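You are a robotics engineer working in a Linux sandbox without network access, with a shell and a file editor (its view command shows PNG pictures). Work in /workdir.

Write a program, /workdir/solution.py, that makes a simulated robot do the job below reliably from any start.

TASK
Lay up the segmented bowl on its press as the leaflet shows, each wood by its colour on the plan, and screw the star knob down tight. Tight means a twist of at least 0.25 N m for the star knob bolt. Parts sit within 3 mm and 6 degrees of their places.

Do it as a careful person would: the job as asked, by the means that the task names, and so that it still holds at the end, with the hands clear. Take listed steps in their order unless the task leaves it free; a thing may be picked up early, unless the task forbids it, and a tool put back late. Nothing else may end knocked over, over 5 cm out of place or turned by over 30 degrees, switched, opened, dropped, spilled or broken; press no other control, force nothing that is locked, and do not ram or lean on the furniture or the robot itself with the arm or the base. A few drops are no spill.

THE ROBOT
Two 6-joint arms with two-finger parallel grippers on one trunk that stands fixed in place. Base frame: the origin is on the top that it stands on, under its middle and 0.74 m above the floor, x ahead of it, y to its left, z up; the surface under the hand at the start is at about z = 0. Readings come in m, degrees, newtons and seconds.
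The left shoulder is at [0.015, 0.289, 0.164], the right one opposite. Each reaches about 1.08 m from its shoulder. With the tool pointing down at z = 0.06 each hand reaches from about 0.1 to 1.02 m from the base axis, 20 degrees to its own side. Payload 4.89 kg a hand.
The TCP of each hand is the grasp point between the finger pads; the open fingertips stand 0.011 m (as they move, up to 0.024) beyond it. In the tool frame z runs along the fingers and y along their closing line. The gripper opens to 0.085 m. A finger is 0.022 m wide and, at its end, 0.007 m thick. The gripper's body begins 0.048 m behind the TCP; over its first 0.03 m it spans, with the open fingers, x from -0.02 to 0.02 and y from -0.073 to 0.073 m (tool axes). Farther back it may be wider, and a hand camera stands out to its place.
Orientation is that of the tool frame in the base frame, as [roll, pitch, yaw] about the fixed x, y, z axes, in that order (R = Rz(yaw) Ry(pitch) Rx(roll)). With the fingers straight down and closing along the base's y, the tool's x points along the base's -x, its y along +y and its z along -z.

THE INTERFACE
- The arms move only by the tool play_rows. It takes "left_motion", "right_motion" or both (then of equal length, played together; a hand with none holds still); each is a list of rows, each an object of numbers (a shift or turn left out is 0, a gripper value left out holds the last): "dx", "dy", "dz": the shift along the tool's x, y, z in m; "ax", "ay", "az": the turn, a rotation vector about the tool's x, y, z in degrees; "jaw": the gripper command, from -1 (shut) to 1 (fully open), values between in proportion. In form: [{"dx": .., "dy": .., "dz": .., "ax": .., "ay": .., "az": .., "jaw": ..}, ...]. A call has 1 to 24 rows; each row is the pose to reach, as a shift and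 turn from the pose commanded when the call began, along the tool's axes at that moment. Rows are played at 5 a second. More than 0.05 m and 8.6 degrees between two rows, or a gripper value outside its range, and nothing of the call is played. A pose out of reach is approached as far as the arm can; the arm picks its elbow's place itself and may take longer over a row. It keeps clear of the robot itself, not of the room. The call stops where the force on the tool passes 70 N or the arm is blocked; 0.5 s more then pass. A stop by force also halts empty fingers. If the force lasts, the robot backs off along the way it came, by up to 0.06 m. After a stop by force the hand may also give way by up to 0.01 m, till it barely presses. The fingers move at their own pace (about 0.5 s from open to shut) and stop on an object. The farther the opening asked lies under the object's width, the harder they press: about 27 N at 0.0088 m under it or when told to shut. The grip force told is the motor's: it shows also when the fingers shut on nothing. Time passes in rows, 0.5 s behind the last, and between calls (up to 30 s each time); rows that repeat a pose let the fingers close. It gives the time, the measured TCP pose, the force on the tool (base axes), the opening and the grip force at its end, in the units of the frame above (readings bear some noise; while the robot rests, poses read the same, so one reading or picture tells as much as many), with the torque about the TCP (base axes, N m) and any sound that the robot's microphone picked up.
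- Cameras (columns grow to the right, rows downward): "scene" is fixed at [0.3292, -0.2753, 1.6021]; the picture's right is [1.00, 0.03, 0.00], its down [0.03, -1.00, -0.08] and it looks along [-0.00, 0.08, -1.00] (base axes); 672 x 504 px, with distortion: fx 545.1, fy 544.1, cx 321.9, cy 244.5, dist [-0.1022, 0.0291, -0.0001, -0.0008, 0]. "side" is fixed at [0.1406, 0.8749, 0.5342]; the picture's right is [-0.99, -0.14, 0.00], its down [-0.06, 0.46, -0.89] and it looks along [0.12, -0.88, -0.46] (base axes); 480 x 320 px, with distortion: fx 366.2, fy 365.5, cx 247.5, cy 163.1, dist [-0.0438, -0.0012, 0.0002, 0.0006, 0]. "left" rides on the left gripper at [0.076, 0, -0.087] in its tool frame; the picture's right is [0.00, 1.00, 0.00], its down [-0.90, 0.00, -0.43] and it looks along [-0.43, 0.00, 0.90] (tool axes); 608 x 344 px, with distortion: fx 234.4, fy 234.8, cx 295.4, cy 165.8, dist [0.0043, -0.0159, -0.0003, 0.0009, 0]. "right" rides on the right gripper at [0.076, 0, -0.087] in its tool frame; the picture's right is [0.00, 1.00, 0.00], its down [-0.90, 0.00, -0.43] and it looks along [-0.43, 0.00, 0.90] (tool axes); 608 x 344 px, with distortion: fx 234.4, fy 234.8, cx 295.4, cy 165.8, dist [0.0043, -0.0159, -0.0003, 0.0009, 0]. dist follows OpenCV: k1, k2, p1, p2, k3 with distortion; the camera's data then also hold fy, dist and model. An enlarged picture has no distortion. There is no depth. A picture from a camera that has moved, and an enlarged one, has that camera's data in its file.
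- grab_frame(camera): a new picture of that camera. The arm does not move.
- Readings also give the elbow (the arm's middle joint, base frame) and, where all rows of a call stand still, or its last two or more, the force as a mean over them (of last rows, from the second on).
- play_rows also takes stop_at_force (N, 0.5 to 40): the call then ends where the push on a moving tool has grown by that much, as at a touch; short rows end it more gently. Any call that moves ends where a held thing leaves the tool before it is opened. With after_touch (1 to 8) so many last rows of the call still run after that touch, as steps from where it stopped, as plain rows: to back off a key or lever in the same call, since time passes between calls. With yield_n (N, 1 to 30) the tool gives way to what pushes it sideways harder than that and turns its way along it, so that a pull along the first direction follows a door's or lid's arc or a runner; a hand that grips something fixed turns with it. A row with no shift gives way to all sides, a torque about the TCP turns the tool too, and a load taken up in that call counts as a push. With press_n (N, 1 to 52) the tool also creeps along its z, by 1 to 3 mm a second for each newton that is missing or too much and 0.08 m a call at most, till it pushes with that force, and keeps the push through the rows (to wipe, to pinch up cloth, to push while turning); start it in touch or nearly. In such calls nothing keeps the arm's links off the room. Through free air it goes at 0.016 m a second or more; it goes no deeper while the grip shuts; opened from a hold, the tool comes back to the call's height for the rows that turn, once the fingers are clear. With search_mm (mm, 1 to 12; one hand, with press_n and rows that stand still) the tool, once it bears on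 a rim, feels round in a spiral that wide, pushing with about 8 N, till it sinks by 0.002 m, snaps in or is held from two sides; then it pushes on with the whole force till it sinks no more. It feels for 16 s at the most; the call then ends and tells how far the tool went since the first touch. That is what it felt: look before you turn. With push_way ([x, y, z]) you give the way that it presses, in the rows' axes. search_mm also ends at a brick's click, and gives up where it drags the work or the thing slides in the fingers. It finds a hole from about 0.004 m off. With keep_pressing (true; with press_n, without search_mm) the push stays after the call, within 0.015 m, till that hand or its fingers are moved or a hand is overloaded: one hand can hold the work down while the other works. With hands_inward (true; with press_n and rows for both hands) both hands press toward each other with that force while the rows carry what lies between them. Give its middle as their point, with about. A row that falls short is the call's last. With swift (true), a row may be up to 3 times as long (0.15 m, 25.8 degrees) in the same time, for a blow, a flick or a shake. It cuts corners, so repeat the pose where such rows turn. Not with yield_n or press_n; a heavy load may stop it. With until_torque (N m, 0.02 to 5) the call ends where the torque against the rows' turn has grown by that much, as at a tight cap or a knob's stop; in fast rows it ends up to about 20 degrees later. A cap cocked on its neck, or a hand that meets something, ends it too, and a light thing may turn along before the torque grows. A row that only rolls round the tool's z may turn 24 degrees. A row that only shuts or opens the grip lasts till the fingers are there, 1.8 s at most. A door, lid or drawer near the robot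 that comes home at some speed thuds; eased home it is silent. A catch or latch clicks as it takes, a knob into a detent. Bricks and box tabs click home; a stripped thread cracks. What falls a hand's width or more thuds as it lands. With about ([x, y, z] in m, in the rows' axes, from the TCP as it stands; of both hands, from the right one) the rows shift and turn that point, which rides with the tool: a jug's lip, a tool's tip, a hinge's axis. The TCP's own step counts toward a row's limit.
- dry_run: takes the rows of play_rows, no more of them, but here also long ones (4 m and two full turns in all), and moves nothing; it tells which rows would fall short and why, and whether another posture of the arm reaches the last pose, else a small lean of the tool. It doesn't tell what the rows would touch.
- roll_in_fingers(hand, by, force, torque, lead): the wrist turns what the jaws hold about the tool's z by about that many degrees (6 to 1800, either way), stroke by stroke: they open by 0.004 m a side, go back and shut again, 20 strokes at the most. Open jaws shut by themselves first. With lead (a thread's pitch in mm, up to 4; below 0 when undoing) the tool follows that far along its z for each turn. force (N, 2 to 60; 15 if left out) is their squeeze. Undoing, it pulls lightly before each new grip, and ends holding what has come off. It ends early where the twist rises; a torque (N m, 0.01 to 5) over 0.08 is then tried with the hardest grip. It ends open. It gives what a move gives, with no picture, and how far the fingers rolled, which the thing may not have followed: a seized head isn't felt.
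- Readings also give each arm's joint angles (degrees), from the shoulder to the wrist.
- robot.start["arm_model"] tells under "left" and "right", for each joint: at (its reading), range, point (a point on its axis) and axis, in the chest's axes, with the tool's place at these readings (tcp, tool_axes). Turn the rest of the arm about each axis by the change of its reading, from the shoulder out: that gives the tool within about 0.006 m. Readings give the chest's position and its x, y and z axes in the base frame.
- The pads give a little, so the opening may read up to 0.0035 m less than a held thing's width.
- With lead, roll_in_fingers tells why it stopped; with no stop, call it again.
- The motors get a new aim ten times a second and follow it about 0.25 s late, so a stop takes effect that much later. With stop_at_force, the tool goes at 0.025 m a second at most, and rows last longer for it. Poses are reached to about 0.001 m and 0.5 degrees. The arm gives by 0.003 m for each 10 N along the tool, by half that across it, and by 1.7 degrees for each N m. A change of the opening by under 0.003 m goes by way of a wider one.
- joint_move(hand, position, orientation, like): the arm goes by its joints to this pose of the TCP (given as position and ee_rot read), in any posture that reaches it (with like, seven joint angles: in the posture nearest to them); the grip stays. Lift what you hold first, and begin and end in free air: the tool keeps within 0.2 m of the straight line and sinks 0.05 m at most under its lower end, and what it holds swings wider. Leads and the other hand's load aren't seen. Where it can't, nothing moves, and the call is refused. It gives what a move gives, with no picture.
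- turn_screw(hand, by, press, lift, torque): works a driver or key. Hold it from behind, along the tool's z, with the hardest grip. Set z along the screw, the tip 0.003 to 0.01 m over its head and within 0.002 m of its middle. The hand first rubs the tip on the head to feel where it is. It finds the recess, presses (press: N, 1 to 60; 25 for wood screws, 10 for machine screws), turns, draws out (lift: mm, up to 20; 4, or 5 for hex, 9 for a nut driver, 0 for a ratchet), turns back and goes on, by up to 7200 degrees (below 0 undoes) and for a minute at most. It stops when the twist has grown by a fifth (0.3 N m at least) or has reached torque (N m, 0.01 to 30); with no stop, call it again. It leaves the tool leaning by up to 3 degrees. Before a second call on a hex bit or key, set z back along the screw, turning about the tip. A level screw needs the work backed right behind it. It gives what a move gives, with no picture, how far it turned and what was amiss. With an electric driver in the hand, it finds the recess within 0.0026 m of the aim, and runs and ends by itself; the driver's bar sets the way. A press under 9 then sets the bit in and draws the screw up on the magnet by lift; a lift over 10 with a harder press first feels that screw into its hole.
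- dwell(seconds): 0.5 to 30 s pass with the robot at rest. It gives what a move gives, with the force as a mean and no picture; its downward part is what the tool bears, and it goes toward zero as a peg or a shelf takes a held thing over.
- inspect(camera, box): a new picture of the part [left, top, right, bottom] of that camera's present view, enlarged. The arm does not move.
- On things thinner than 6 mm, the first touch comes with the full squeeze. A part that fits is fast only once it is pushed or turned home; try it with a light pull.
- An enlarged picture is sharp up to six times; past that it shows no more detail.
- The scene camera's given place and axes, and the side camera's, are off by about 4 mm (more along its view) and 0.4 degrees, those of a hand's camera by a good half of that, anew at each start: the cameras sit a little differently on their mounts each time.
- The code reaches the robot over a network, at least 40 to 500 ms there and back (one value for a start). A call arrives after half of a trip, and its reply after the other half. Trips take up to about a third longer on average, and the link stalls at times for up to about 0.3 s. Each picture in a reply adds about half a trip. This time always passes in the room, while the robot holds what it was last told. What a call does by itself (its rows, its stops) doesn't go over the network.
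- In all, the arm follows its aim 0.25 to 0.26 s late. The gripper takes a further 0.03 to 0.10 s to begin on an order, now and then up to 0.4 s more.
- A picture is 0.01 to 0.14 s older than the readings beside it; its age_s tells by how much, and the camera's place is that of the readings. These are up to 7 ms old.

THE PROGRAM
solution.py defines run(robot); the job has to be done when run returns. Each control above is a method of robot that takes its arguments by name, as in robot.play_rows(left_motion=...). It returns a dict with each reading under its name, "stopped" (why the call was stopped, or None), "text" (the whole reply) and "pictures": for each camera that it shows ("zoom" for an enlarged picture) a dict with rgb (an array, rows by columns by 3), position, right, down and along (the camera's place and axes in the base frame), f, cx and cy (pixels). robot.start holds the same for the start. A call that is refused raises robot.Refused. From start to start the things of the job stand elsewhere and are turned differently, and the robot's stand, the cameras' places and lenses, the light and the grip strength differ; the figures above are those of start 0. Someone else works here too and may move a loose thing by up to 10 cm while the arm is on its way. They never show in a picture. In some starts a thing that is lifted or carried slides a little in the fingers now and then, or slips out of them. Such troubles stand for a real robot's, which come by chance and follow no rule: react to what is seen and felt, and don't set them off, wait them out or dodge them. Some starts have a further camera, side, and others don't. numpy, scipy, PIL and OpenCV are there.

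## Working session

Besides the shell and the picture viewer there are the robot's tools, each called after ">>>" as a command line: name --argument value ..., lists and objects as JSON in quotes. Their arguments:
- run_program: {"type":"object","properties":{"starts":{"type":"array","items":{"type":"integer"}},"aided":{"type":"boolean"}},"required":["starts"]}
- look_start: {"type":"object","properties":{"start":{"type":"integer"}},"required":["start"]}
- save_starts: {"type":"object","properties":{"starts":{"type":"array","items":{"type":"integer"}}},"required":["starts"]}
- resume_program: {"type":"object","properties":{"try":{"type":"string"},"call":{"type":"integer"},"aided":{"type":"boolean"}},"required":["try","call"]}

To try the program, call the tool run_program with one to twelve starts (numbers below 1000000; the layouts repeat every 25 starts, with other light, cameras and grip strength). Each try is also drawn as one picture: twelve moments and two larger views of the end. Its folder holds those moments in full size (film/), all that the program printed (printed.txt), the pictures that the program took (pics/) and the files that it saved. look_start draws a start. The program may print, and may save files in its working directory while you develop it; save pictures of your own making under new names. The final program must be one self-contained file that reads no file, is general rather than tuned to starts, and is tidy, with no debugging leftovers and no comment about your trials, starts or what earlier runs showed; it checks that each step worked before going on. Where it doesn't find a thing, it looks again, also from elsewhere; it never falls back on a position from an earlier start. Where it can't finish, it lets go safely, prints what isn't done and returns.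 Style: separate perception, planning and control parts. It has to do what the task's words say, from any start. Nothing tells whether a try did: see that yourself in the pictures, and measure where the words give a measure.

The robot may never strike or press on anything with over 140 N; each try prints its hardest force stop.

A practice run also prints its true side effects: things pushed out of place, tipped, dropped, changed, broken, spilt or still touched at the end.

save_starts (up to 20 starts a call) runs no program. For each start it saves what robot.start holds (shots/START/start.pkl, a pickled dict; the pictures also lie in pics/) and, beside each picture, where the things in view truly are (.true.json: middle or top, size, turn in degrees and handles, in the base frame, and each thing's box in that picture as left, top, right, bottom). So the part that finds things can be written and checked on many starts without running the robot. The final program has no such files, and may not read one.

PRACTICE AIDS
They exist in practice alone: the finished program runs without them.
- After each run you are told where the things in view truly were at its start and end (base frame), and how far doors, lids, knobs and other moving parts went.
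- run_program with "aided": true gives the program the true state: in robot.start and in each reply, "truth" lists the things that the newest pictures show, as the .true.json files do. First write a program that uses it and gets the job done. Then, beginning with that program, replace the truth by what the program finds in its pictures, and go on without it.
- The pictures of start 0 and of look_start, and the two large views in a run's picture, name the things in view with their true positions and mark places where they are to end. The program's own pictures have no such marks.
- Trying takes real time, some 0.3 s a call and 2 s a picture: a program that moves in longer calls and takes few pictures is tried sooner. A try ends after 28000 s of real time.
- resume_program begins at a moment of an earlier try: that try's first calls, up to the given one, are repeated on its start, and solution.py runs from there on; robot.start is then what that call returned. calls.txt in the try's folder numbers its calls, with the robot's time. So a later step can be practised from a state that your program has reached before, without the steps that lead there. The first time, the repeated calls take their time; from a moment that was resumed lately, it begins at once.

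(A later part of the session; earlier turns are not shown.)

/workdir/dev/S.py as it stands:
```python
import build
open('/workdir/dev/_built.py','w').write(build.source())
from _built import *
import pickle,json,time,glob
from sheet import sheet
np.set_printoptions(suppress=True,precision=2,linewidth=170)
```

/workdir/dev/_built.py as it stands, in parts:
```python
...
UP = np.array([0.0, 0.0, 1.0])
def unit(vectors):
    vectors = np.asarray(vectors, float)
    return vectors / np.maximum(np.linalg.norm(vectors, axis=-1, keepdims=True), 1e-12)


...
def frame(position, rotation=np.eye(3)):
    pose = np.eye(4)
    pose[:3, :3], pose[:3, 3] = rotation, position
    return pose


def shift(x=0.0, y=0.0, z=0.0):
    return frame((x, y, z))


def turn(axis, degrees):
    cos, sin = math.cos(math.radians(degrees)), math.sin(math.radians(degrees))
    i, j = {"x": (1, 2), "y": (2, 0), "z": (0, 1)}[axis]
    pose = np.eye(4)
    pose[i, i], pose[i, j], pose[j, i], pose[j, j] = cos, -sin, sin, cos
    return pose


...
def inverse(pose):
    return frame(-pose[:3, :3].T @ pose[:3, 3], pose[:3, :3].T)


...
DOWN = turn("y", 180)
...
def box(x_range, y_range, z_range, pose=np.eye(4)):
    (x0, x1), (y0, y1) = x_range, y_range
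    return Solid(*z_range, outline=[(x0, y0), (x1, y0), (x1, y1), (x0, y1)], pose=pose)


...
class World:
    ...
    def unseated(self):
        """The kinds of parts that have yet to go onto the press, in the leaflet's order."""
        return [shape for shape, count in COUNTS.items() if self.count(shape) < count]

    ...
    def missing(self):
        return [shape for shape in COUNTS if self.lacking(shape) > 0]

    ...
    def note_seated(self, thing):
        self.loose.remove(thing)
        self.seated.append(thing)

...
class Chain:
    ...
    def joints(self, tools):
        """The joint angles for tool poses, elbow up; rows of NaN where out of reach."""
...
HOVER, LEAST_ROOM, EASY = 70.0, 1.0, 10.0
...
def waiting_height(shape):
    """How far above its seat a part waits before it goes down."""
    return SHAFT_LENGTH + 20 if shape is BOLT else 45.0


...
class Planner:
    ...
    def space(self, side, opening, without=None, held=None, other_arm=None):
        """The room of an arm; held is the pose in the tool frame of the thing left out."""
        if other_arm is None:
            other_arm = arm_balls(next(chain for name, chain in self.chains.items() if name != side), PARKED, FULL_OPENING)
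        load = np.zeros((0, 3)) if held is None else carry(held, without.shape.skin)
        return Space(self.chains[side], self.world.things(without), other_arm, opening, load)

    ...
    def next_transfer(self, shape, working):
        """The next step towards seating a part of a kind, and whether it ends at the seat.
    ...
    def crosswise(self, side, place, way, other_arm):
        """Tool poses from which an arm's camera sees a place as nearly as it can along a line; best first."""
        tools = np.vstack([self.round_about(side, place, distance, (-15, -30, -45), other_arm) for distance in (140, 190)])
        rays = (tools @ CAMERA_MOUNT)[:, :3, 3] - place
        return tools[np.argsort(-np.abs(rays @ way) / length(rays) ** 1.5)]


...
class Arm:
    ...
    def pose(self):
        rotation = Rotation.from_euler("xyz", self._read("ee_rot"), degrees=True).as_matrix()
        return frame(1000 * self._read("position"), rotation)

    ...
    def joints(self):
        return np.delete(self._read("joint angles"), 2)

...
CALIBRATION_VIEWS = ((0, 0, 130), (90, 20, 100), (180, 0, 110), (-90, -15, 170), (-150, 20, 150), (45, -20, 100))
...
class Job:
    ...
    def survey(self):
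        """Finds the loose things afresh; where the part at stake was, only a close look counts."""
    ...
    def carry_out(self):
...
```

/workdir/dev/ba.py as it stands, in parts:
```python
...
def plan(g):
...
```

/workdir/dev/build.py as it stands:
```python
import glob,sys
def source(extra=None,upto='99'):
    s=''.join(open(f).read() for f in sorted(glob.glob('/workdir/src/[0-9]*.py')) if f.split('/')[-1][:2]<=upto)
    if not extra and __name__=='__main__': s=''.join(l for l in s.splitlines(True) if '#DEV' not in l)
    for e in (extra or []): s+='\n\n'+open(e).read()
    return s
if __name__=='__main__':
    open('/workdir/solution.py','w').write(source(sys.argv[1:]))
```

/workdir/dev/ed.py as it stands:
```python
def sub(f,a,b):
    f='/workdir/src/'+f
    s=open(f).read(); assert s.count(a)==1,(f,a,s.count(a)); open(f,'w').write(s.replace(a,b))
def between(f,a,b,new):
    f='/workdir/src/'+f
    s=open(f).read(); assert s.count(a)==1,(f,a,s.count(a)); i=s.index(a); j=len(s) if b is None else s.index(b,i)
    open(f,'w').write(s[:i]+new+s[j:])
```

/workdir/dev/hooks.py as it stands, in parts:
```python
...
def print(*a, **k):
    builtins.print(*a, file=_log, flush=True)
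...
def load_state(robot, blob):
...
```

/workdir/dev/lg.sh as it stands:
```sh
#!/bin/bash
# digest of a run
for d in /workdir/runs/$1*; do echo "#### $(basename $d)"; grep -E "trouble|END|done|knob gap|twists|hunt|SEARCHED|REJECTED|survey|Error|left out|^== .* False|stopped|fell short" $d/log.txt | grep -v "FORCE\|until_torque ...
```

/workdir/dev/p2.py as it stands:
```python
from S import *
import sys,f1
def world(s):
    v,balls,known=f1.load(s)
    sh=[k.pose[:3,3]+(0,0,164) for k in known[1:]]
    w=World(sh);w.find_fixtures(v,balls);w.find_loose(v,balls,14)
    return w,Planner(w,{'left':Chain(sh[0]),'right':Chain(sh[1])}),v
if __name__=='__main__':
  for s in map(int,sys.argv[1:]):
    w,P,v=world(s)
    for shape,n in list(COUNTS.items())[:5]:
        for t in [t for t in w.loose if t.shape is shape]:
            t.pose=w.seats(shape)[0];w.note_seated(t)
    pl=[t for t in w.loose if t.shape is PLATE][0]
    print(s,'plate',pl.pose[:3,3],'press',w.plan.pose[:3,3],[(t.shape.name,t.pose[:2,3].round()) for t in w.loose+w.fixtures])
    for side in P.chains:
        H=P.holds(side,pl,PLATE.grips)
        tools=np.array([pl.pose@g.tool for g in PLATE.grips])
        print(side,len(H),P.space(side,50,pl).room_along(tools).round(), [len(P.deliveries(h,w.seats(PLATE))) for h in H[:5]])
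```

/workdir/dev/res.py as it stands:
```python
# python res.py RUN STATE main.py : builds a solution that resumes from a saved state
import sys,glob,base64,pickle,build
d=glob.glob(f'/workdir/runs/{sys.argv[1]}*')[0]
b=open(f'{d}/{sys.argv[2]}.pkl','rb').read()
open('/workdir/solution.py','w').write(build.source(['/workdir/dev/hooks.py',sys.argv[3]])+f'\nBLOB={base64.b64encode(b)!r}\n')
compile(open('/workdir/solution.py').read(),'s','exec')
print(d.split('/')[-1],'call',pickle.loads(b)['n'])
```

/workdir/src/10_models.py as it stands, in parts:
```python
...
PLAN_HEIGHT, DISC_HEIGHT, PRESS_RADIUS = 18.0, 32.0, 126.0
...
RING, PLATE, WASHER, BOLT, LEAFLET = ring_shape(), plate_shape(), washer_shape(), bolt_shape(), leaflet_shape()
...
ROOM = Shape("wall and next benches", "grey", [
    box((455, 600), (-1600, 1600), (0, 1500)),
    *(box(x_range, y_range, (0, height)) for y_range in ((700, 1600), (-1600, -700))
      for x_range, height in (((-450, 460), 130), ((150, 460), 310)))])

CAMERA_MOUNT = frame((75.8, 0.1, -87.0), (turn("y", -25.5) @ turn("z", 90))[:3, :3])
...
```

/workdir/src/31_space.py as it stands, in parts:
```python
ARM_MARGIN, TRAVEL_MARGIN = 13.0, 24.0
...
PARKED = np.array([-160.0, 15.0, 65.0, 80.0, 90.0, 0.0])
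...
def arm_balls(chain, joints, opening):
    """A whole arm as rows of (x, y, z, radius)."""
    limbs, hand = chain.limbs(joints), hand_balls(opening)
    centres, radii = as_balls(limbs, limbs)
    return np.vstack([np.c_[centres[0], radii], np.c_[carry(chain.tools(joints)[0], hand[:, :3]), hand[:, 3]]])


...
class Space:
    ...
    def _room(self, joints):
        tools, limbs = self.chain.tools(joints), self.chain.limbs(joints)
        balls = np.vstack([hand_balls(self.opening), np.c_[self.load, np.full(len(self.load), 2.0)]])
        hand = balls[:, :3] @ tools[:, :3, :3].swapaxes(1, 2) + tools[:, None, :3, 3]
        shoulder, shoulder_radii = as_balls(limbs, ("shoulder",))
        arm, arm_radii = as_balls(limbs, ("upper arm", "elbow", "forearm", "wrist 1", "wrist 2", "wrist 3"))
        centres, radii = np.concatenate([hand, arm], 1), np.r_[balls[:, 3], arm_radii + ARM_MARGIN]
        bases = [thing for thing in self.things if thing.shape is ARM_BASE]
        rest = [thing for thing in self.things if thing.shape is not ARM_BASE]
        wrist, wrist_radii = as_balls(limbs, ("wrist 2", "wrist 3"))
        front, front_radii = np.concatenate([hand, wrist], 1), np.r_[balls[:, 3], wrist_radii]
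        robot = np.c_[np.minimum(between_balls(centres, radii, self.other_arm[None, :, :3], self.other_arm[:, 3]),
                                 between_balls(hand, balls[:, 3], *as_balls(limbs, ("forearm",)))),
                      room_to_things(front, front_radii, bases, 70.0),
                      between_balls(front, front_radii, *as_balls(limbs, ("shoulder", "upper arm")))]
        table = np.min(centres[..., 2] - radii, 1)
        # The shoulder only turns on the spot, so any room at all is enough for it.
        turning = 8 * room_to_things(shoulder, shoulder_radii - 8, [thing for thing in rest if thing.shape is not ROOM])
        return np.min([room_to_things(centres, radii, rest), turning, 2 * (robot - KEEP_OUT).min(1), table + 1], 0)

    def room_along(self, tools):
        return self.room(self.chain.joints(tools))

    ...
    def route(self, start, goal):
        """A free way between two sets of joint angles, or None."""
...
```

View /workdir/dev/a.png

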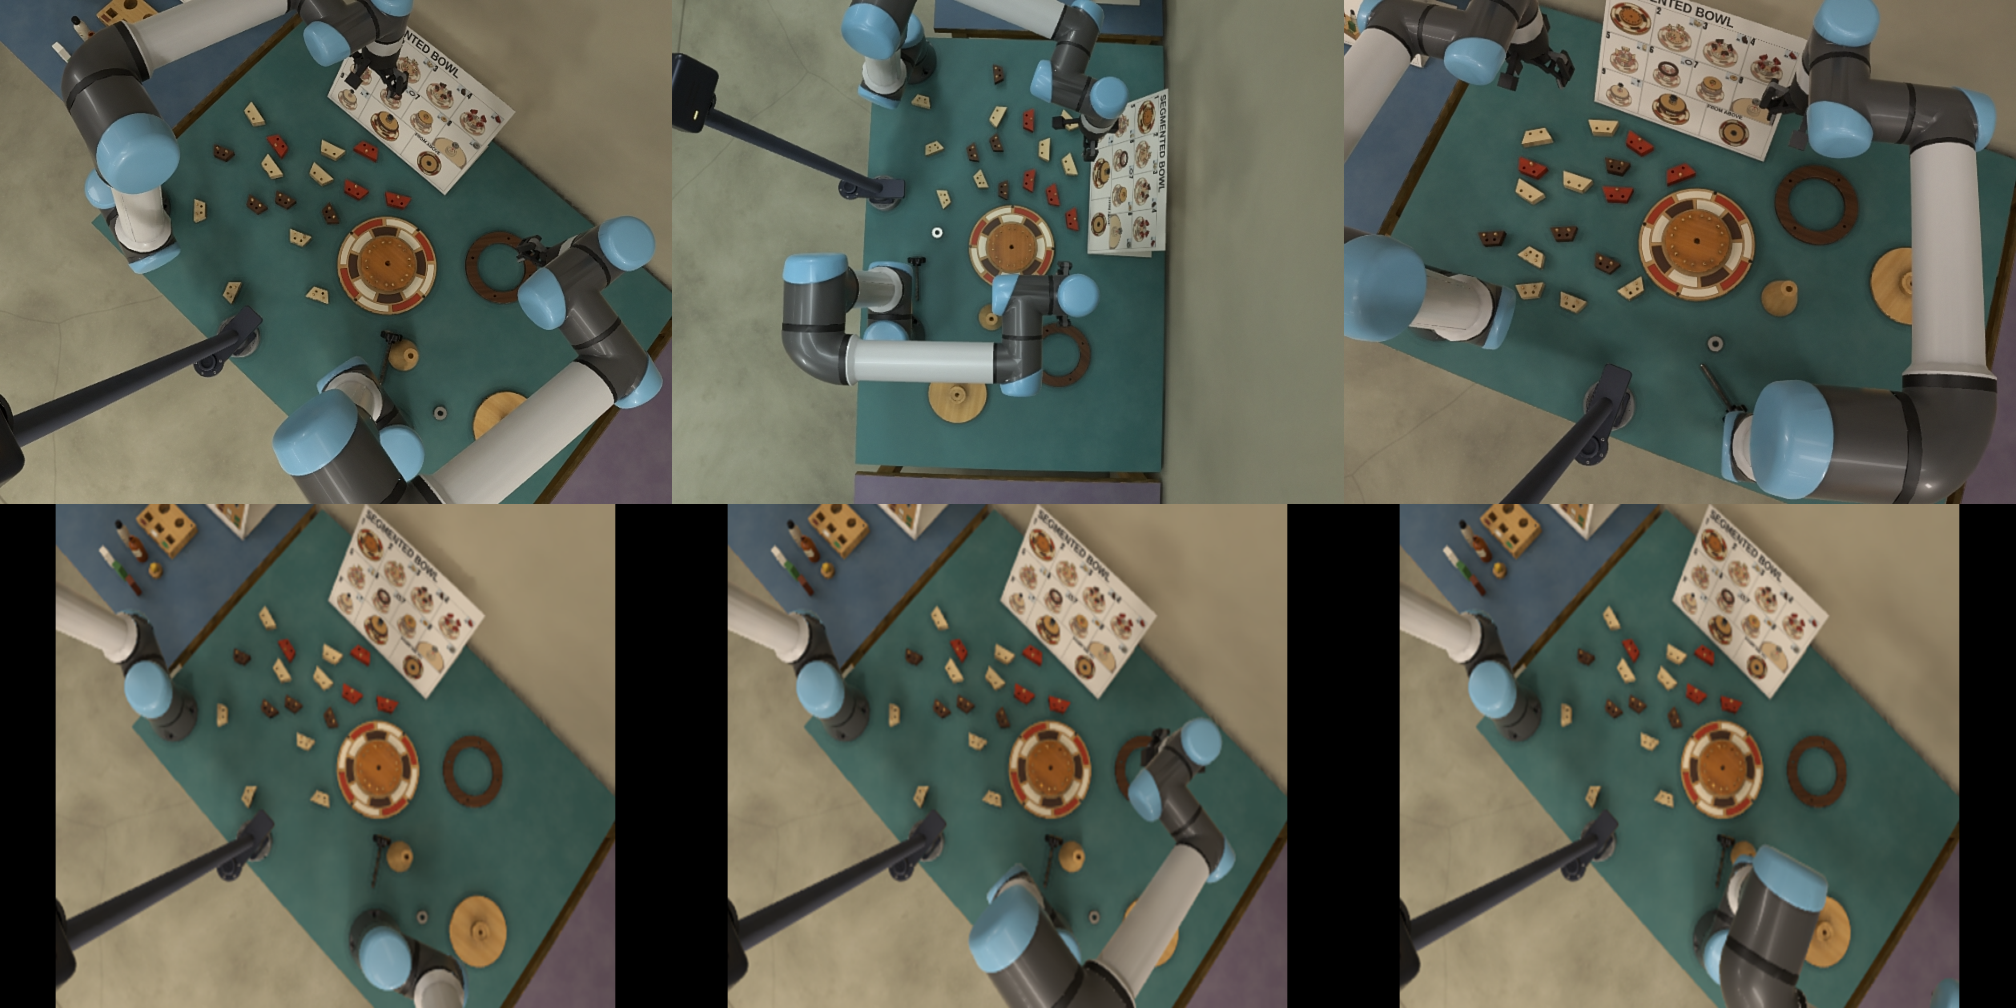

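```bash
cd /workdir/dev; cat > e.py <<'E'
from ed import *
sub('10_models.py','''    *(box(x_range, y_range, (0, height)) for y_range in ((700, 1600), (-1600, -700))
      for x_range, height in (((-450, 460), 130), ((150, 460), 310)))])''','''    *(box(x_range, sorted((side * near, side * 1600)), (0, height)) for side in (-1, 1)
      for x_range, near, height in (((-450, 460), 830, 130), ((150, 460), 700, 310)))])''')
sub('31_space.py','[thing for thing in rest if thing.shape is not ROOM])','rest)')
E
python e.py; cat > p4.py <<'E'
# offline: plan the whole job with all routes
from p2 import *
for s in map(int,sys.argv[1:]):
    w,P,v=world(s);t0=time.time();out=[];Q={k:PARKED for k in P.chains};side=None
    def go(sd,goal,opening=85,load=None,held=None,name=''):
        ch=P.chains[sd];j=goal if goal.ndim==1 else ch.joints(goal)[0];o='left' if sd=='right' else 'right'
        t=time.time();r=P.space(sd,opening,load,held,arm_balls(P.chains[o],Q[o],60)).route(Q[sd],j)
        if r is None: out.append(f'NOROUTE({sd} {name})')
        elif time.time()-t>1.5: out.append(f'slow({sd} {name} {time.time()-t:.0f})')
        Q[sd]=j
    middle=w.plan.pose[:3,3]+PLAN_HEIGHT*UP
    for sd in P.chains:
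        tools=np.array([frame(middle)@turn("z",yaw)@turn("y",tilt)@DOWN@shift(z=-d) for yaw,tilt,d in CALIBRATION_VIEWS])
        tools=tools[P.space(sd,85).room_along(tools)>TRAVEL_MARGIN]
        for t in tools[np.argsort(P.chains[sd].joints(tools)[:,5])]: go(sd,t,name='cal')
        go(sd,PARKED,name='park')
    while w.unseated() and len(out)<40:
        shape=w.unseated()[0]
        try: tr,final=P.next_transfer(shape,side)
        except Trouble as e: out.append(str(e));break
        if side and side!=tr.side: go(side,PARKED,40,name='park')
        side=tr.side;th=tr.thing;tool=th.pose@tr.grip.tool
        out.append(f"{side[0]}{tr.cost:.0f}"+('' if final else f"[{th.shape.name} w{tr.grip.width:.0f}]"))
        go(side,tool@shift(z=-HOVER),tr.opening,name='hover');Q[side]=P.chains[side].joints(shift(z=10)@tool@shift(z=10-HOVER))[0]
        th.pose=shift(z=waiting_height(shape) if final else 45)@tr.target
        go(side,th.pose@tr.grip.tool,tr.grip.width,th,inverse(tr.grip.tool),name='carry')
        if final and shape is BOLT:
            h='left' if side=='right' else 'right';tool=th.pose@tr.grip.tool
            T=P.crosswise(h,th.centre,tool[:3,1],arm_balls(P.chains[side],Q[side],50));go(h,T[0],name='side');go(h,PARKED,name='sidepark')
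            out.append(f'{abs(unit((T[0]@CAMERA_MOUNT)[:3,3]-th.centre)@tool[:3,1]):.2f}')
        th.pose=tr.target;Q[side]=P.chains[side].joints(th.pose@tr.grip.tool@shift(z=-HOVER))[0]
        if final:w.note_seated(th)
    go(side,PARKED,name='end')
    print(s,round(time.time()-t0),[x.name for x in w.missing()],' '.join(out),flush=True)
E
(python p4.py 15 3 5 7 19 0 > o1.txt 2>&1 & sleep 3; python p4.py 2 4 9 10 11 12 > o2.txt 2>&1; wait); cat o1.txt o2.txt
```

```text
15 43 [] l3 l4 l5 r5[short cream segment w28] r4 r4 r4 r4 r5 r4 r4 r4 r6 r4 r4 r4 r5 r6 r3 l9[washer w32] l9 l9[star knob bolt w10] l8 0.89
3 32 [] l3 l4 l4 r4 r4 r4 r4 r4 r4 r5 r6 r4 r4 r4 r4 r5 r6 r4 r6 r5 0.89
5 36 [] r4 r4 r4 r5[short cream segment w28] r4 r4 r4 r4 r4 r3 r4 r4 l4 l4 l4 l4 l4 l6 l4 l6 r9[star knob bolt w10] r8 0.89
7 27 [] l4 l4 r4 r5 r4 r4 r4 r6 r4 r4 r4 l4 l4 l4 l4 l4 l6 l6 l6 l6 0.89
19 29 [] r3 r3 r5 r4[short cream segment w28] r4 r4 r4 r4 l5 l3 l3 l4 l4 l4 l4 l4 l4 l6 l4 l6 r7 0.88
0 32 [] r3 r4 r4 r4[short cream segment w28] r4 r4 r4 r4 r4 r4 r4 r4 r4 r4 r4 r4 r5 r6 r4 r6 r5 0.86
2 30 [] r3 r4 r4 r4 r4 r4 r4 r6[short brown segment w59] r5 r3 r4 r4 r5 r4 r4 r4 r5 r6 r4 r6 r9 0.89
4 37 [] r3 r4 r4 r4[short cream segment w28] r4 r4 r4 r4 r5[short brown segment w28] r5 r3 r4 r4 r5 r4 r4 r4 l4 l6 l3 l6 l7 0.89
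9 28 [] r3 r4 r4 r4 r4 r4 r6 r6 r3 r4 r4 l4 l4 l4 l6 l4 l6 l3 l6 l7 0.88
10 27 [] r3 r4 r4 r6 r4 r4 r4 r5 r3 r4 r4 r5 r4 r4 r4 l4 l6 l3 l6 l7 0.89
11 49 [] r3 r3 r3 l5[short cream segment w28] r5 r4 r4 r4 r6[short brown segment w59] r4 r3 r4 r4 l4 l3 l4 l4 l4 l6 l3 l6 l5 NOROUTE(right side) NOROUTE(right sidepark) 0.89
12 29 [] r3 r4 r4 r4 r4 r4 r4 r5 r4 r4 r4 r8 r4 r4 r4 l4 l6 r2 r6 l7 0.88
```

```bash
cd /workdir/dev; cat > t6.py <<'E'
def run(robot):
    try:
        job = load_state(robot, BLOB)
        job.survey()
        job.tighten = lambda: setattr(job, 'tight', True)
        job.carry_out()
    except Exception: print(traceback.format_exc())
    print('END real', round(_time.time() - _t0), 'cpu', round(_time.process_time()))
E
python res.py 019_start2 state0583 t6.py
```

```text
019_start2 call 583
```

>>> resume_program --try "019_start2" --call 583

```text
start 2: the program ran to its end; ended at 1118 s after 51 calls; force stops 0; side effects: none; picture: runs/020_start2/film.png
truly, at the start (base frame, m): short cream segment middle [0.087, 0.162, 0.016], turned 22.0 degrees; short brown segment middle [0.252, 0.201, 0.016], turned 55.0 degrees; short cream segment middle [0.117, 0.292, 0.016], turned -84.0 degrees; short brown segment middle [0.362, 0.24, 0.016], turned -92.0 degrees; short cream segment middle [0.16, 0.197, 0.016], turned -95.0 degrees; short brown segment middle [0.315, 0.17, 0.016], turned -88.0 degrees; short cream segment middle [0.231, 0.071, 0.016], turned -129.0 degrees; long red segment middle [0.42, 0.149, 0.016], turned -93.0 degrees; long cream segment middle [0.531, 0.211, 0.011], turned 151.0 degrees; long red segment middle [0.432, 0.338, 0.016], turned -110.0 degrees; long cream segment middle [0.373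, 0.336, 0.011], turned -93.0 degrees; long red segment middle [0.575, 0.128, 0.016], turned -84.0 degrees; long cream segment middle [0.44, 0.24, 0.011], turned -85.0 degrees; long red segment middle [0.52, 0.115, 0.016], turned -82.0 degrees; long cream segment middle [0.556, 0.331, 0.011], turned -141.0 degrees; brown rim ring middle [0.559, -0.259, 0.006], turned 172.0 degrees
truly, at the end (base frame, m): short cream segment middle [0.322, -0.05, 0.047], turned 91.0 degrees; short brown segment middle [0.339, -0.009, 0.047], turned 45.0 degrees; short cream segment middle [0.38, -0.108, 0.047], turned -180.0 degrees; short brown segment middle [0.421, -0.009, 0.047], turned -45.0 degrees; short cream segment middle [0.38, 0.008, 0.047], turned 1.0 degrees; short brown segment middle [0.421, -0.091, 0.047], turned -136.0 degrees; short cream segment middle [0.438, -0.05, 0.047], turned -90.0 degrees; long red segment middle [0.445, -0.077, 0.069], turned -112.0 degrees; long cream segment middle [0.316, -0.076, 0.065], turned 113.0 degrees; long red segment middle [0.315, -0.023, 0.069], turned 68.0 degrees; long cream segment middle [0.407, -0.114, 0.065], turned -157.0 degrees; long red segment middle [0.353, -0.115, 0.069], turned 157.0 degrees; long cream segment middle [0.445, -0.023, 0.065], turned -68.0 degrees; long red segment middle [0.406, 0.015, 0.069], turned -23.0 degrees; long cream segment middle [0.353, 0.014, 0.065], turned 23.0 degrees; brown rim ring middle [0.38, -0.05, 0.082], turned -180.0 degrees
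```

```bash
cd /workdir/dev; cut -c1-220 ../runs/020_start2/log.txt
```

```text
   [584 t=996.9] dwell [] {'seconds': 0.5} -> 
   survey 596 missing [] low []
-- transfer_next after call 596 t=1010.8 real=666 cpu=5
== star knob bolt left True [580.05   2.1   23.81] 6.0 8.3 14 52.6
   fit1 call601 star knob bolt sup 0.90 SEARCHED(0.72) moved [-0.69 -1.4  -5.66 -2.54  0.21  0.02] at [574.44   0.51  24.45]
   fit2 call605 star knob bolt sup 0.87  moved [ 0.05  0.22  0.12  0.02  0.03 -0.  ] at [574.55   0.74  24.4 ]
   fit3 call613 star knob bolt sup 0.84 SEARCHED(0.84) moved [0.   0.17 0.43 0.11 0.44 0.09] at [378.6  -49.98 252.76]
   fit4 call622 star knob bolt sup 0.81 SEARCHED(0.81) moved [-1.11  0.14 -0.87 -0.   -0.56  0.1 ] at [379.62 -48.93 238.05]
   [627 t=1095.0] play_rows [3] {'stop_at_force': 10} -> stopped in row 3 (left hand): FORCE
lowered [ 0.29 -0.14  6.91 -0.07 -0.72  0.1 ]
-- free_hand after call 629 t=1097.8 real=752 cpu=11
done: the bowl is laid up and the star knob is tight
END real 763 cpu 11
```

```bash
cd /workdir/dev; python build.py hooks.py
```

```text
(no output)
```

>>> run_program --starts '[40,30,36,28,44,37]'

```text
start 40: the program ran to its end; ended at 1108 s after 658 calls; force stops 0; side effects: none; picture: runs/021_start40/film.png
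truly, at the start (base frame, m): short cream segment middle [0.209, -0.074, 0.016], turned 114.0 degrees; short brown segment middle [0.268, 0.203, 0.016], turned -84.0 degrees; short cream segment middle [0.162, 0.3, 0.016], turned 44.0 degrees; short brown segment middle [0.327, 0.157, 0.016], turned -77.0 degrees; short cream segment middle [0.067, 0.093, 0.016], turned -160.0 degrees; short brown segment middle [0.379, 0.045, 0.016], turned -112.0 degrees; short cream segment middle [0.28, 0.06, 0.016], turned -69.0 degrees; short brown segment middle [0.312, 0.37, 0.016], turned -70.0 degrees; long red segment middle [0.525, -0.059, 0.016], turned -62.0 degrees; long cream segment middle [0.512, 0.16, 0.011], turned -75.0 degrees; long red segment middle [0.43, 0.274, 0.016], turned 78.0 degrees; long cream segment middle [0.37, 0.245, 0.011], turned -102.0 degrees; long red segment middle [0.579, 0.09, 0.016], turned 103.0 degrees; long cream segment middle [0.441, 0.136, 0.011], turned -91.0 degrees; long red segment middle [0.471, 0.041, 0.016], turned -76.0 degrees; long cream segment middle [0.448, 0.385, 0.011], turned -105.0 degrees
truly, at the end (base frame, m): short cream segment middle [0.322, -0.15, 0.047], turned 90.0 degrees; short brown segment middle [0.421, -0.109, 0.047], turned -45.0 degrees; short cream segment middle [0.38, -0.092, 0.047], turned -1.0 degrees; short brown segment middle [0.339, -0.109, 0.047], turned 46.0 degrees; short cream segment middle [0.38, -0.208, 0.048], turned -179.0 degrees; short brown segment middle [0.421, -0.191, 0.048], turned -135.0 degrees; short cream segment middle [0.438, -0.15, 0.047], turned -90.0 degrees; short brown segment middle [0.339, -0.191, 0.048], turned 135.0 degrees; long red segment middle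 [0.407, -0.085, 0.069], turned -23.0 degrees; long cream segment middle [0.354, -0.085, 0.065], turned 23.0 degrees; long red segment middle [0.353, -0.215, 0.069], turned 158.0 degrees; long cream segment middle [0.407, -0.215, 0.065], turned -158.0 degrees; long red segment middle [0.315, -0.123, 0.069], turned 67.0 degrees; long cream segment middle [0.445, -0.123, 0.065], turned -67.0 degrees; long red segment middle [0.445, -0.177, 0.069], turned -113.0 degrees; long cream segment middle [0.315, -0.177, 0.065], turned 112.0 degrees

start 30: the program ran to its end; ended at 1128 s after 682 calls; force stops 0; side effects: none; picture: runs/021_start30/film.png
truly, at the start (base frame, m): short cream segment middle [0.1, 0.03, 0.016], turned 57.0 degrees; short brown segment middle [0.313, 0.259, 0.016], turned -76.0 degrees; short cream segment middle [0.086, 0.229, 0.016], turned 160.0 degrees; short brown segment middle [0.376, 0.248, 0.016], turned -91.0 degrees; short cream segment middle [0.261, 0.184, 0.016], turned 177.0 degrees; short brown segment middle [0.363, 0.16, 0.016], turned -107.0 degrees; short cream segment middle [0.262, 0.122, 0.016], turned 147.0 degrees; short brown segment middle [0.238, 0.399, 0.016], turned -123.0 degrees; long red segment middle [0.436, 0.13, 0.016], turned -99.0 degrees; long cream segment middle [0.54, 0.268, 0.011], turned 123.0 degrees; long red segment middle [0.42, 0.444, 0.016], turned 70.0 degrees; long cream segment middle [0.348, 0.368, 0.011], turned -109.0 degrees; long red segment middle [0.556, 0.151, 0.016], turned 95.0 degrees; long cream segment middle [0.441, 0.242, 0.011], turned -115.0 degrees; long red segment middle [0.577, 0.054, 0.016], turned -90.0 degrees; long cream segment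 middle [0.443, 0.35, 0.011], turned 92.0 degrees
truly, at the end (base frame, m): short cream segment middle [0.438, -0.05, 0.047], turned -90.0 degrees; short brown segment middle [0.421, -0.009, 0.047], turned -45.0 degrees; short cream segment middle [0.38, 0.008, 0.047], turned 1.0 degrees; short brown segment middle [0.339, -0.009, 0.047], turned 45.0 degrees; short cream segment middle [0.38, -0.108, 0.048], turned 179.0 degrees; short brown segment middle [0.421, -0.091, 0.047], turned -136.0 degrees; short cream segment middle [0.322, -0.05, 0.048], turned 89.0 degrees; short brown segment middle [0.339, -0.091, 0.048], turned 135.0 degrees; long red segment middle [0.445, -0.077, 0.069], turned -112.0 degrees; long cream segment middle [0.315, -0.076, 0.065], turned 112.0 degrees; long red segment middle [0.353, -0.115, 0.069], turned 158.0 degrees; long cream segment middle [0.445, -0.023, 0.065], turned -67.0 degrees; long red segment middle [0.315, -0.023, 0.069], turned 68.0 degrees; long cream segment middle [0.406, -0.115, 0.065], turned -158.0 degrees; long red segment middle [0.407, 0.014, 0.069], turned -23.0 degrees; long cream segment middle [0.352, 0.014, 0.065], turned 22.0 degrees

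start 36: the program ran to its end; ended at 1124 s after 663 calls; force stops 0; side effects: none; picture: runs/021_start36/film.png
truly, at the start (base frame, m): short cream segment middle [0.191, 0.11, 0.016], turned -157.0 degrees; short brown segment middle [0.23, 0.27, 0.016], turned -83.0 degrees; short cream segment middle [0.266, 0.53, 0.016], turned -48.0 degrees; short brown segment middle [0.335, 0.36, 0.016], turned -77.0 degrees; short cream segment middle [0.116, 0.238, 0.016], turned 114.0 degrees; short brown segment middle [0.304, 0.237, 0.016], turned -101.0 degrees; short cream segment middle [0.191, 0.188, 0.016], turned -88.0 degrees; short brown segment middle [0.189, 0.403, 0.016], turned -124.0 degrees; long red segment middle [0.426, 0.257, 0.016], turned -94.0 degrees; long cream segment middle [0.489, 0.22, 0.011], turned -88.0 degrees; long red segment middle [0.438, 0.443, 0.016], turned -92.0 degrees; long cream segment middle [0.487, 0.347, 0.011], turned -81.0 degrees; long red segment middle [0.556, 0.079, 0.016], turned -33.0 degrees; long cream segment middle [0.429, 0.352, 0.011], turned -77.0 degrees; long red segment middle [0.553, 0.172, 0.016], turned -89.0 degrees; long cream segment middle [0.518, 0.487, 0.011], turned -124.0 degrees
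truly, at the end (base frame, m): short cream segment middle [0.38, -0.008, 0.047], turned 179.0 degrees; short brown segment middle [0.339, 0.091, 0.048], turned 46.0 degrees; short cream segment middle [0.38, 0.108, 0.048], turned 1.0 degrees; short brown segment middle [0.421, 0.091, 0.048], turned -44.0 degrees; short cream segment middle [0.322, 0.05, 0.048], turned 89.0 degrees; short brown segment middle [0.421, 0.009, 0.047], turned -135.0 degrees; short cream segment middle [0.438, 0.05, 0.047], turned -90.0 degrees; short brown segment middle [0.339, 0.009, 0.047], turned 135.0 degrees; long red segment middle [0.445, 0.023, 0.069], turned -113.0 degrees; long cream segment middle [0.445, 0.077, 0.065], turned -67.0 degrees; long red segment middle [0.315, 0.077, 0.069], turned 68.0 degrees; long cream segment middle [0.352, 0.114, 0.065], turned 23.0 degrees; long red segment middle [0.407, 0.115, 0.069], turned -22.0 degrees; long cream segment middle [0.315, 0.024, 0.065], turned 112.0 degrees; long red segment middle [0.353, -0.014, 0.069], turned 157.0 degrees; long cream segment middle [0.406, -0.015, 0.065], turned -158.0 degrees

start 28: the program ran to its end; ended at 1080 s after 651 calls; force stops 0; side effects: none; picture: runs/021_start28/film.png
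truly, at the start (base frame, m): short cream segment middle [0.188, 0.077, 0.016], turned 67.0 degrees; short brown segment middle [0.22, 0.175, 0.016], turned -32.0 degrees; short cream segment middle [0.007, 0.262, 0.016], turned -4.0 degrees; short brown segment middle [0.266, 0.08, 0.016], turned -75.0 degrees; short cream segment middle [0.111, 0.162, 0.016], turned 97.0 degrees; short brown segment middle [0.329, 0.144, 0.016], turned -100.0 degrees; short cream segment middle [0.14, -0.077, 0.016], turned 96.0 degrees; short brown segment middle [0.216, 0.255, 0.016], turned 179.0 degrees; long red segment middle [0.384, 0.097, 0.016], turned -81.0 degrees; long cream segment middle [0.48, 0.193, 0.011], turned 40.0 degrees; long red segment middle [0.382, 0.298, 0.016], turned -88.0 degrees; long cream segment middle [0.311, 0.328, 0.011], turned 112.0 degrees; long red segment middle [0.507, 0.06, 0.016], turned -135.0 degrees; long cream segment middle [0.397, 0.188, 0.011], turned -98.0 degrees; long red segment middle [0.434, 0.08, 0.016], turned -89.0 degrees; long cream segment middle [0.461, 0.313, 0.011], turned 35.0 degrees
truly, at the end (base frame, m): short brown segment middle [0.371, -0.059, 0.047], turned -45.0 degrees; short cream segment middle [0.388, -0.1, 0.047], turned -90.0 degrees; short brown segment middle [0.371, -0.141, 0.047], turned -135.0 degrees; short cream segment middle [0.33, -0.158, 0.047], turned -180.0 degrees; short brown segment middle [0.289, -0.059, 0.047], turned 44.0 degrees; short cream segment middle [0.272, -0.1, 0.047], turned 89.0 degrees; short brown segment middle [0.289, -0.141, 0.047], turned 135.0 degrees; long red segment middle [0.357, -0.035, 0.069], turned -22.0 degrees; long cream segment middle [0.303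, -0.036, 0.065], turned 23.0 degrees; long red segment middle [0.265, -0.073, 0.069], turned 69.0 degrees; long cream segment middle [0.265, -0.127, 0.065], turned 112.0 degrees; long red segment middle [0.394, -0.127, 0.069], turned -111.0 degrees; long cream segment middle [0.394, -0.073, 0.065], turned -67.0 degrees; long red segment middle [0.303, -0.165, 0.069], turned 157.0 degrees; long cream segment middle [0.357, -0.165, 0.065], turned -158.0 degrees; brown rim ring middle [0.329, -0.099, 0.082], turned -90.0 degrees

start 44: the program ran to its end; ended at 1055 s after 638 calls; force stops 0; side effects: none; picture: runs/021_start44/film.png
truly, at the start (base frame, m): short cream segment middle [0.145, 0.045, 0.016], turned -10.0 degrees; short brown segment middle [0.206, 0.233, 0.016], turned -107.0 degrees; short cream segment middle [0.216, 0.412, 0.016], turned 130.0 degrees; short brown segment middle [0.275, 0.186, 0.016], turned -122.0 degrees; short cream segment middle [0.117, 0.287, 0.016], turned -84.0 degrees; short brown segment middle [0.356, 0.145, 0.016], turned -81.0 degrees; short cream segment middle [0.268, 0.104, 0.016], turned -85.0 degrees; short brown segment middle [0.331, 0.49, 0.016], turned -32.0 degrees; long red segment middle [0.437, 0.155, 0.016], turned -93.0 degrees; long cream segment middle [0.488, 0.241, 0.011], turned -92.0 degrees; long red segment middle [0.49, 0.476, 0.016], turned -179.0 degrees; long cream segment middle [0.369, 0.364, 0.011], turned 172.0 degrees; long red segment middle [0.562, 0.191, 0.016], turned 31.0 degrees; long cream segment middle [0.425, 0.248, 0.011], turned -93.0 degrees; long red segment middle [0.531, 0.092, 0.016], turned -123.0 degrees; long cream segment middle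 [0.5, 0.393, 0.011], turned -82.0 degrees
truly, at the end (base frame, m): short cream segment middle [0.38, 0.008, 0.047], turned 1.0 degrees; short brown segment middle [0.339, -0.092, 0.048], turned 135.0 degrees; short cream segment middle [0.322, -0.05, 0.048], turned 91.0 degrees; short brown segment middle [0.421, -0.091, 0.047], turned -135.0 degrees; short cream segment middle [0.38, -0.108, 0.047], turned 179.0 degrees; short brown segment middle [0.421, -0.009, 0.047], turned -44.0 degrees; short cream segment middle [0.438, -0.05, 0.047], turned -89.0 degrees; short brown segment middle [0.339, -0.009, 0.048], turned 44.0 degrees; long red segment middle [0.353, -0.115, 0.069], turned 158.0 degrees; long cream segment middle [0.406, -0.115, 0.065], turned -157.0 degrees; long red segment middle [0.315, -0.023, 0.069], turned 67.0 degrees; long cream segment middle [0.315, -0.077, 0.065], turned 112.0 degrees; long red segment middle [0.407, 0.015, 0.069], turned -23.0 degrees; long cream segment middle [0.445, -0.023, 0.065], turned -68.0 degrees; long red segment middle [0.445, -0.077, 0.069], turned -112.0 degrees; long cream segment middle [0.353, 0.014, 0.065], turned 22.0 degrees

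start 37: the program ran to its end; ended at 1349 s after 623 calls; force stops 0; side effects: none; picture: runs/021_start37/film.png
truly, at the start (base frame, m): short cream segment middle [0.164, 0.152, 0.016], turned -91.0 degrees; short brown segment middle [0.3, 0.227, 0.016], turned -67.0 degrees; short cream segment middle [0.158, 0.245, 0.016], turned -64.0 degrees; short brown segment middle [0.485, 0.179, 0.016], turned -83.0 degrees; short cream segment middle [0.23, 0.269, 0.016], turned 80.0 degrees; short brown segment middle [0.268, 0.117, 0.016], turned -96.0 degrees; short cream segment middle [0.237, 0.042, 0.016], turned -38.0 degrees; short brown segment middle [0.235, 0.372, 0.016], turned -66.0 degrees; long red segment middle [0.424, 0.151, 0.016], turned -73.0 degrees; long cream segment middle [0.566, 0.244, 0.011], turned -74.0 degrees; long red segment middle [0.415, 0.358, 0.016], turned -92.0 degrees; long cream segment middle [0.361, 0.34, 0.011], turned -103.0 degrees; long red segment middle [0.519, 0.041, 0.016], turned 132.0 degrees; long cream segment middle [0.419, 0.25, 0.011], turned -89.0 degrees; long red segment middle [0.554, 0.153, 0.016], turned -106.0 degrees; long cream segment middle [0.493, 0.379, 0.011], turned 121.0 degrees
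truly, at the end (base frame, m): short cream segment middle [0.438, -0.05, 0.047], turned -89.0 degrees; short brown segment middle [0.421, -0.009, 0.047], turned -45.0 degrees; short cream segment middle [0.38, -0.108, 0.048], turned 180.0 degrees; short brown segment middle [0.339, -0.009, 0.048], turned 44.0 degrees; short cream segment middle [0.322, -0.05, 0.048], turned 90.0 degrees; short brown segment middle [0.421, -0.091, 0.047], turned -133.0 degrees; short cream segment middle [0.38, 0.008, 0.048], turned 0.0 degrees; short brown segment middle [0.339, -0.091, 0.048], turned 135.0 degrees; long red segment middle [0.445, -0.077, 0.069], turned -113.0 degrees; long cream segment middle [0.354, 0.014, 0.065], turned 22.0 degrees; long red segment middle [0.315, -0.023, 0.069], turned 67.0 degrees; long cream segment middle [0.407, -0.115, 0.065], turned -158.0 degrees; long red segment middle [0.353, -0.115, 0.069], turned 158.0 degrees; long cream segment middle [0.444, -0.023, 0.065], turned -68.0 degrees; long red segment middle [0.407, 0.015, 0.069], turned -23.0 degrees; long cream segment middle [0.315, -0.077, 0.065], turned 112.0 degrees
```

```bash
cd /workdir/dev; sed -i 's/|SEARCHED|/|/' lg.sh; ./lg.sh 021 170
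```

```text
#### 021_start28
   survey 15 missing [] low []
   survey 45 missing [] low []
   fit84 call428 rim ring sup 0.44 SEARCHED(0.41) REJECTED moved [-1.78 -2.57 -0.92 -4.12 -1.53 -0.99] at [ 332.69 -102.22   87.89]
trouble: the rim ring is not seen in the hand
   survey 448 missing [] low []
   hunt rim ring [292.71 252.96  14.  ] 3 (array([298.77, 177.71,   5.03]), 0.40259535804505386)
   [516 t=778.1] play_rows [11] {} -> stopped in row 1 (right hand): the held thing left the tool; the commanded pose is now the measured one
trouble: the right arm stopped on its way: stopped in row 1 (right hand): the held thing left the tool; the commanded pose is now the measured one
   survey 530 missing [] low []
   [544 t=830.1] play_rows [10] {} -> stopped in row 6 (left hand): the held thing left the tool; the commanded pose is now the measured one
trouble: the left arm stopped on its way: stopped in row 6 (left hand): the held thing left the tool; the commanded pose is now the measured one
   survey 557 missing ['washer'] low []
   fit101 call566 washer sup 0.77 ANYWHERE REJECTED moved [ -2.85   7.3  -14.68  26.21  48.06 -48.63] at [263.66  -2.92  19.32]
   hunt washer [266.52 -10.22  34.  ] 3 None
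   fit102 call580 washer sup 0.45 ANYWHERE REJECTED moved [   3.44    1.99    0.17   92.98    8.56 -136.22] at [ 227.58 -122.36   34.17]
   hunt washer [ 224.15 -124.35   34.  ] 3 None
   hunt washer [295.83   3.46  34.  ] 3 (array([288.44,   1.62,  18.43]), 53.96385511433961)
trouble: there is no way to take the washer
   survey 606 missing [] low []
trouble: there is no way to take the washer
   survey 615 missing [] low []
trouble: there is no way to take the washer
   survey 624 missing [] low []
trouble: there is no way to take the washer
   survey 633 missing [] low []
trouble: there is no way to take the washer
   survey 642 missing [] low []
trouble: there is no way to take the washer
   survey 651 missing [] low []
trouble: there is no way to take the washer
not done: 1 x washer not on the press
not done: 1 x star knob bolt not on the press
not done: the star knob is not tight
END real 1015 cpu 187
#### 021_start30
   survey 15 missing [] low []
   survey 45 missing [] low []
   [105 t=222.4] play_rows [21] {} -> stopped in row 7 (right hand): the held thing left the tool; the commanded pose is now the measured one
trouble: the right arm stopped on its way: stopped in row 7 (right hand): the held thing left the tool; the commanded pose is now the measured one
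   survey 119 missing [] low []
== short cream segment right False [100.07  29.84   0.  ] 6.0 4.3 15 28
   fit18 call147 short cream segment sup 0.00 SEARCHED(0.00) REJECTED moved [0. 0. 0. 0. 0. 0.] at [100.07  29.84   0.  ]
trouble: the short cream segment is not where it was
   survey 161 missing [] low []
   [490 t=767.5] play_rows [21] {} -> stopped in row 8 (left hand): the held thing left the tool; the commanded pose is now the measured one
trouble: the left arm stopped on its way: stopped in row 8 (left hand): the held thing left the tool; the commanded pose is now the measured one
   survey 504 missing [] low []
== star knob bolt right False [ 281.2  -241.77   21.8 ] 4.5 11.2 9 9.5
knob gap 5.604668769993111
twists [0.46 0.34 0.29 0.41 0.55 0.6  0.57 0.52]
turned 1898.0 knob gap -2.095331230006906
done: the bowl is laid up and the star knob is tight
END real 1022 cpu 109
#### 021_start36
   survey 14 missing [] low []
   survey 46 missing [] low []
== short cream segment left False [265.64 528.8    0.  ] 6.0 4.8 15 28
== short brown segment right False [187.93 402.13   0.  ] 6.0 6.0 15 58.85
   fit88 call462 rim ring sup 0.07 SEARCHED(0.06) REJECTED moved [-0.61  1.82 -0.22 -0.09 -0.67  1.57] at [ 586.91 -214.28    0.6 ]
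trouble: the rim ring is not where it was
   survey 476 missing [] low []
knob gap 5.965420586394657
twists [0.14 0.38 0.37 0.4  0.43 0.48 0.46 0.47 0.5  0.58 0.53]
turned 1905.8999999999999 knob gap -1.93457941360532
done: the bowl is laid up and the star knob is tight
END real 1011 cpu 84
#### 021_start37
   survey 15 missing [] low []
   survey 45 missing [] low []
   [234 t=479.8] play_rows [8] {} -> stopped in row 1 (right hand): the held thing left the tool; the commanded pose is now the measured one
trouble: the right arm stopped on its way: stopped in row 1 (right hand): the held thing left the tool; the commanded pose is now the measured one
   survey 248 missing [] low []
   hunt long red segment [408.76 144.34  14.  ] 3 (array([409.54, 146.2 ,  14.72]), 0.5137170912480932)
knob gap 5.795459615742857
twists [0.5  0.51 0.57 0.54 0.46]
turned 1893.6999999999998 knob gap -1.8045403842571375
done: the bowl is laid up and the star knob is tight
END real 1121 cpu 86
#### 021_start40
   survey 15 missing [] low []
   survey 47 missing [] low []
== short cream segment right False [161.7  300.11   0.  ] 6.0 4.4 15 28
== washer left False [ 193.74 -485.53    0.  ] 6.0 8.7 30 32
== star knob bolt left False [ 235.75 -283.62   21.8 ] 6.0 8.3 22 9.5
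knob gap 5.711369117879173
twists [0.27 0.28 0.36 0.41 0.59 0.66 0.53]
turned 1887.6000000000001 knob gap -1.9886308821208445
done: the bowl is laid up and the star knob is tight
END real 1013 cpu 88
#### 021_start44
   survey 15 missing [] low []
   survey 45 missing [] low []
knob gap 5.740775413320193
twists [0.32 0.51 0.34 0.5  0.39 0.42 0.52 0.62 0.55 0.54]
turned 1900.8 knob gap -2.2592245866798066
done: the bowl is laid up and the star knob is tight
END real 908 cpu 71
```

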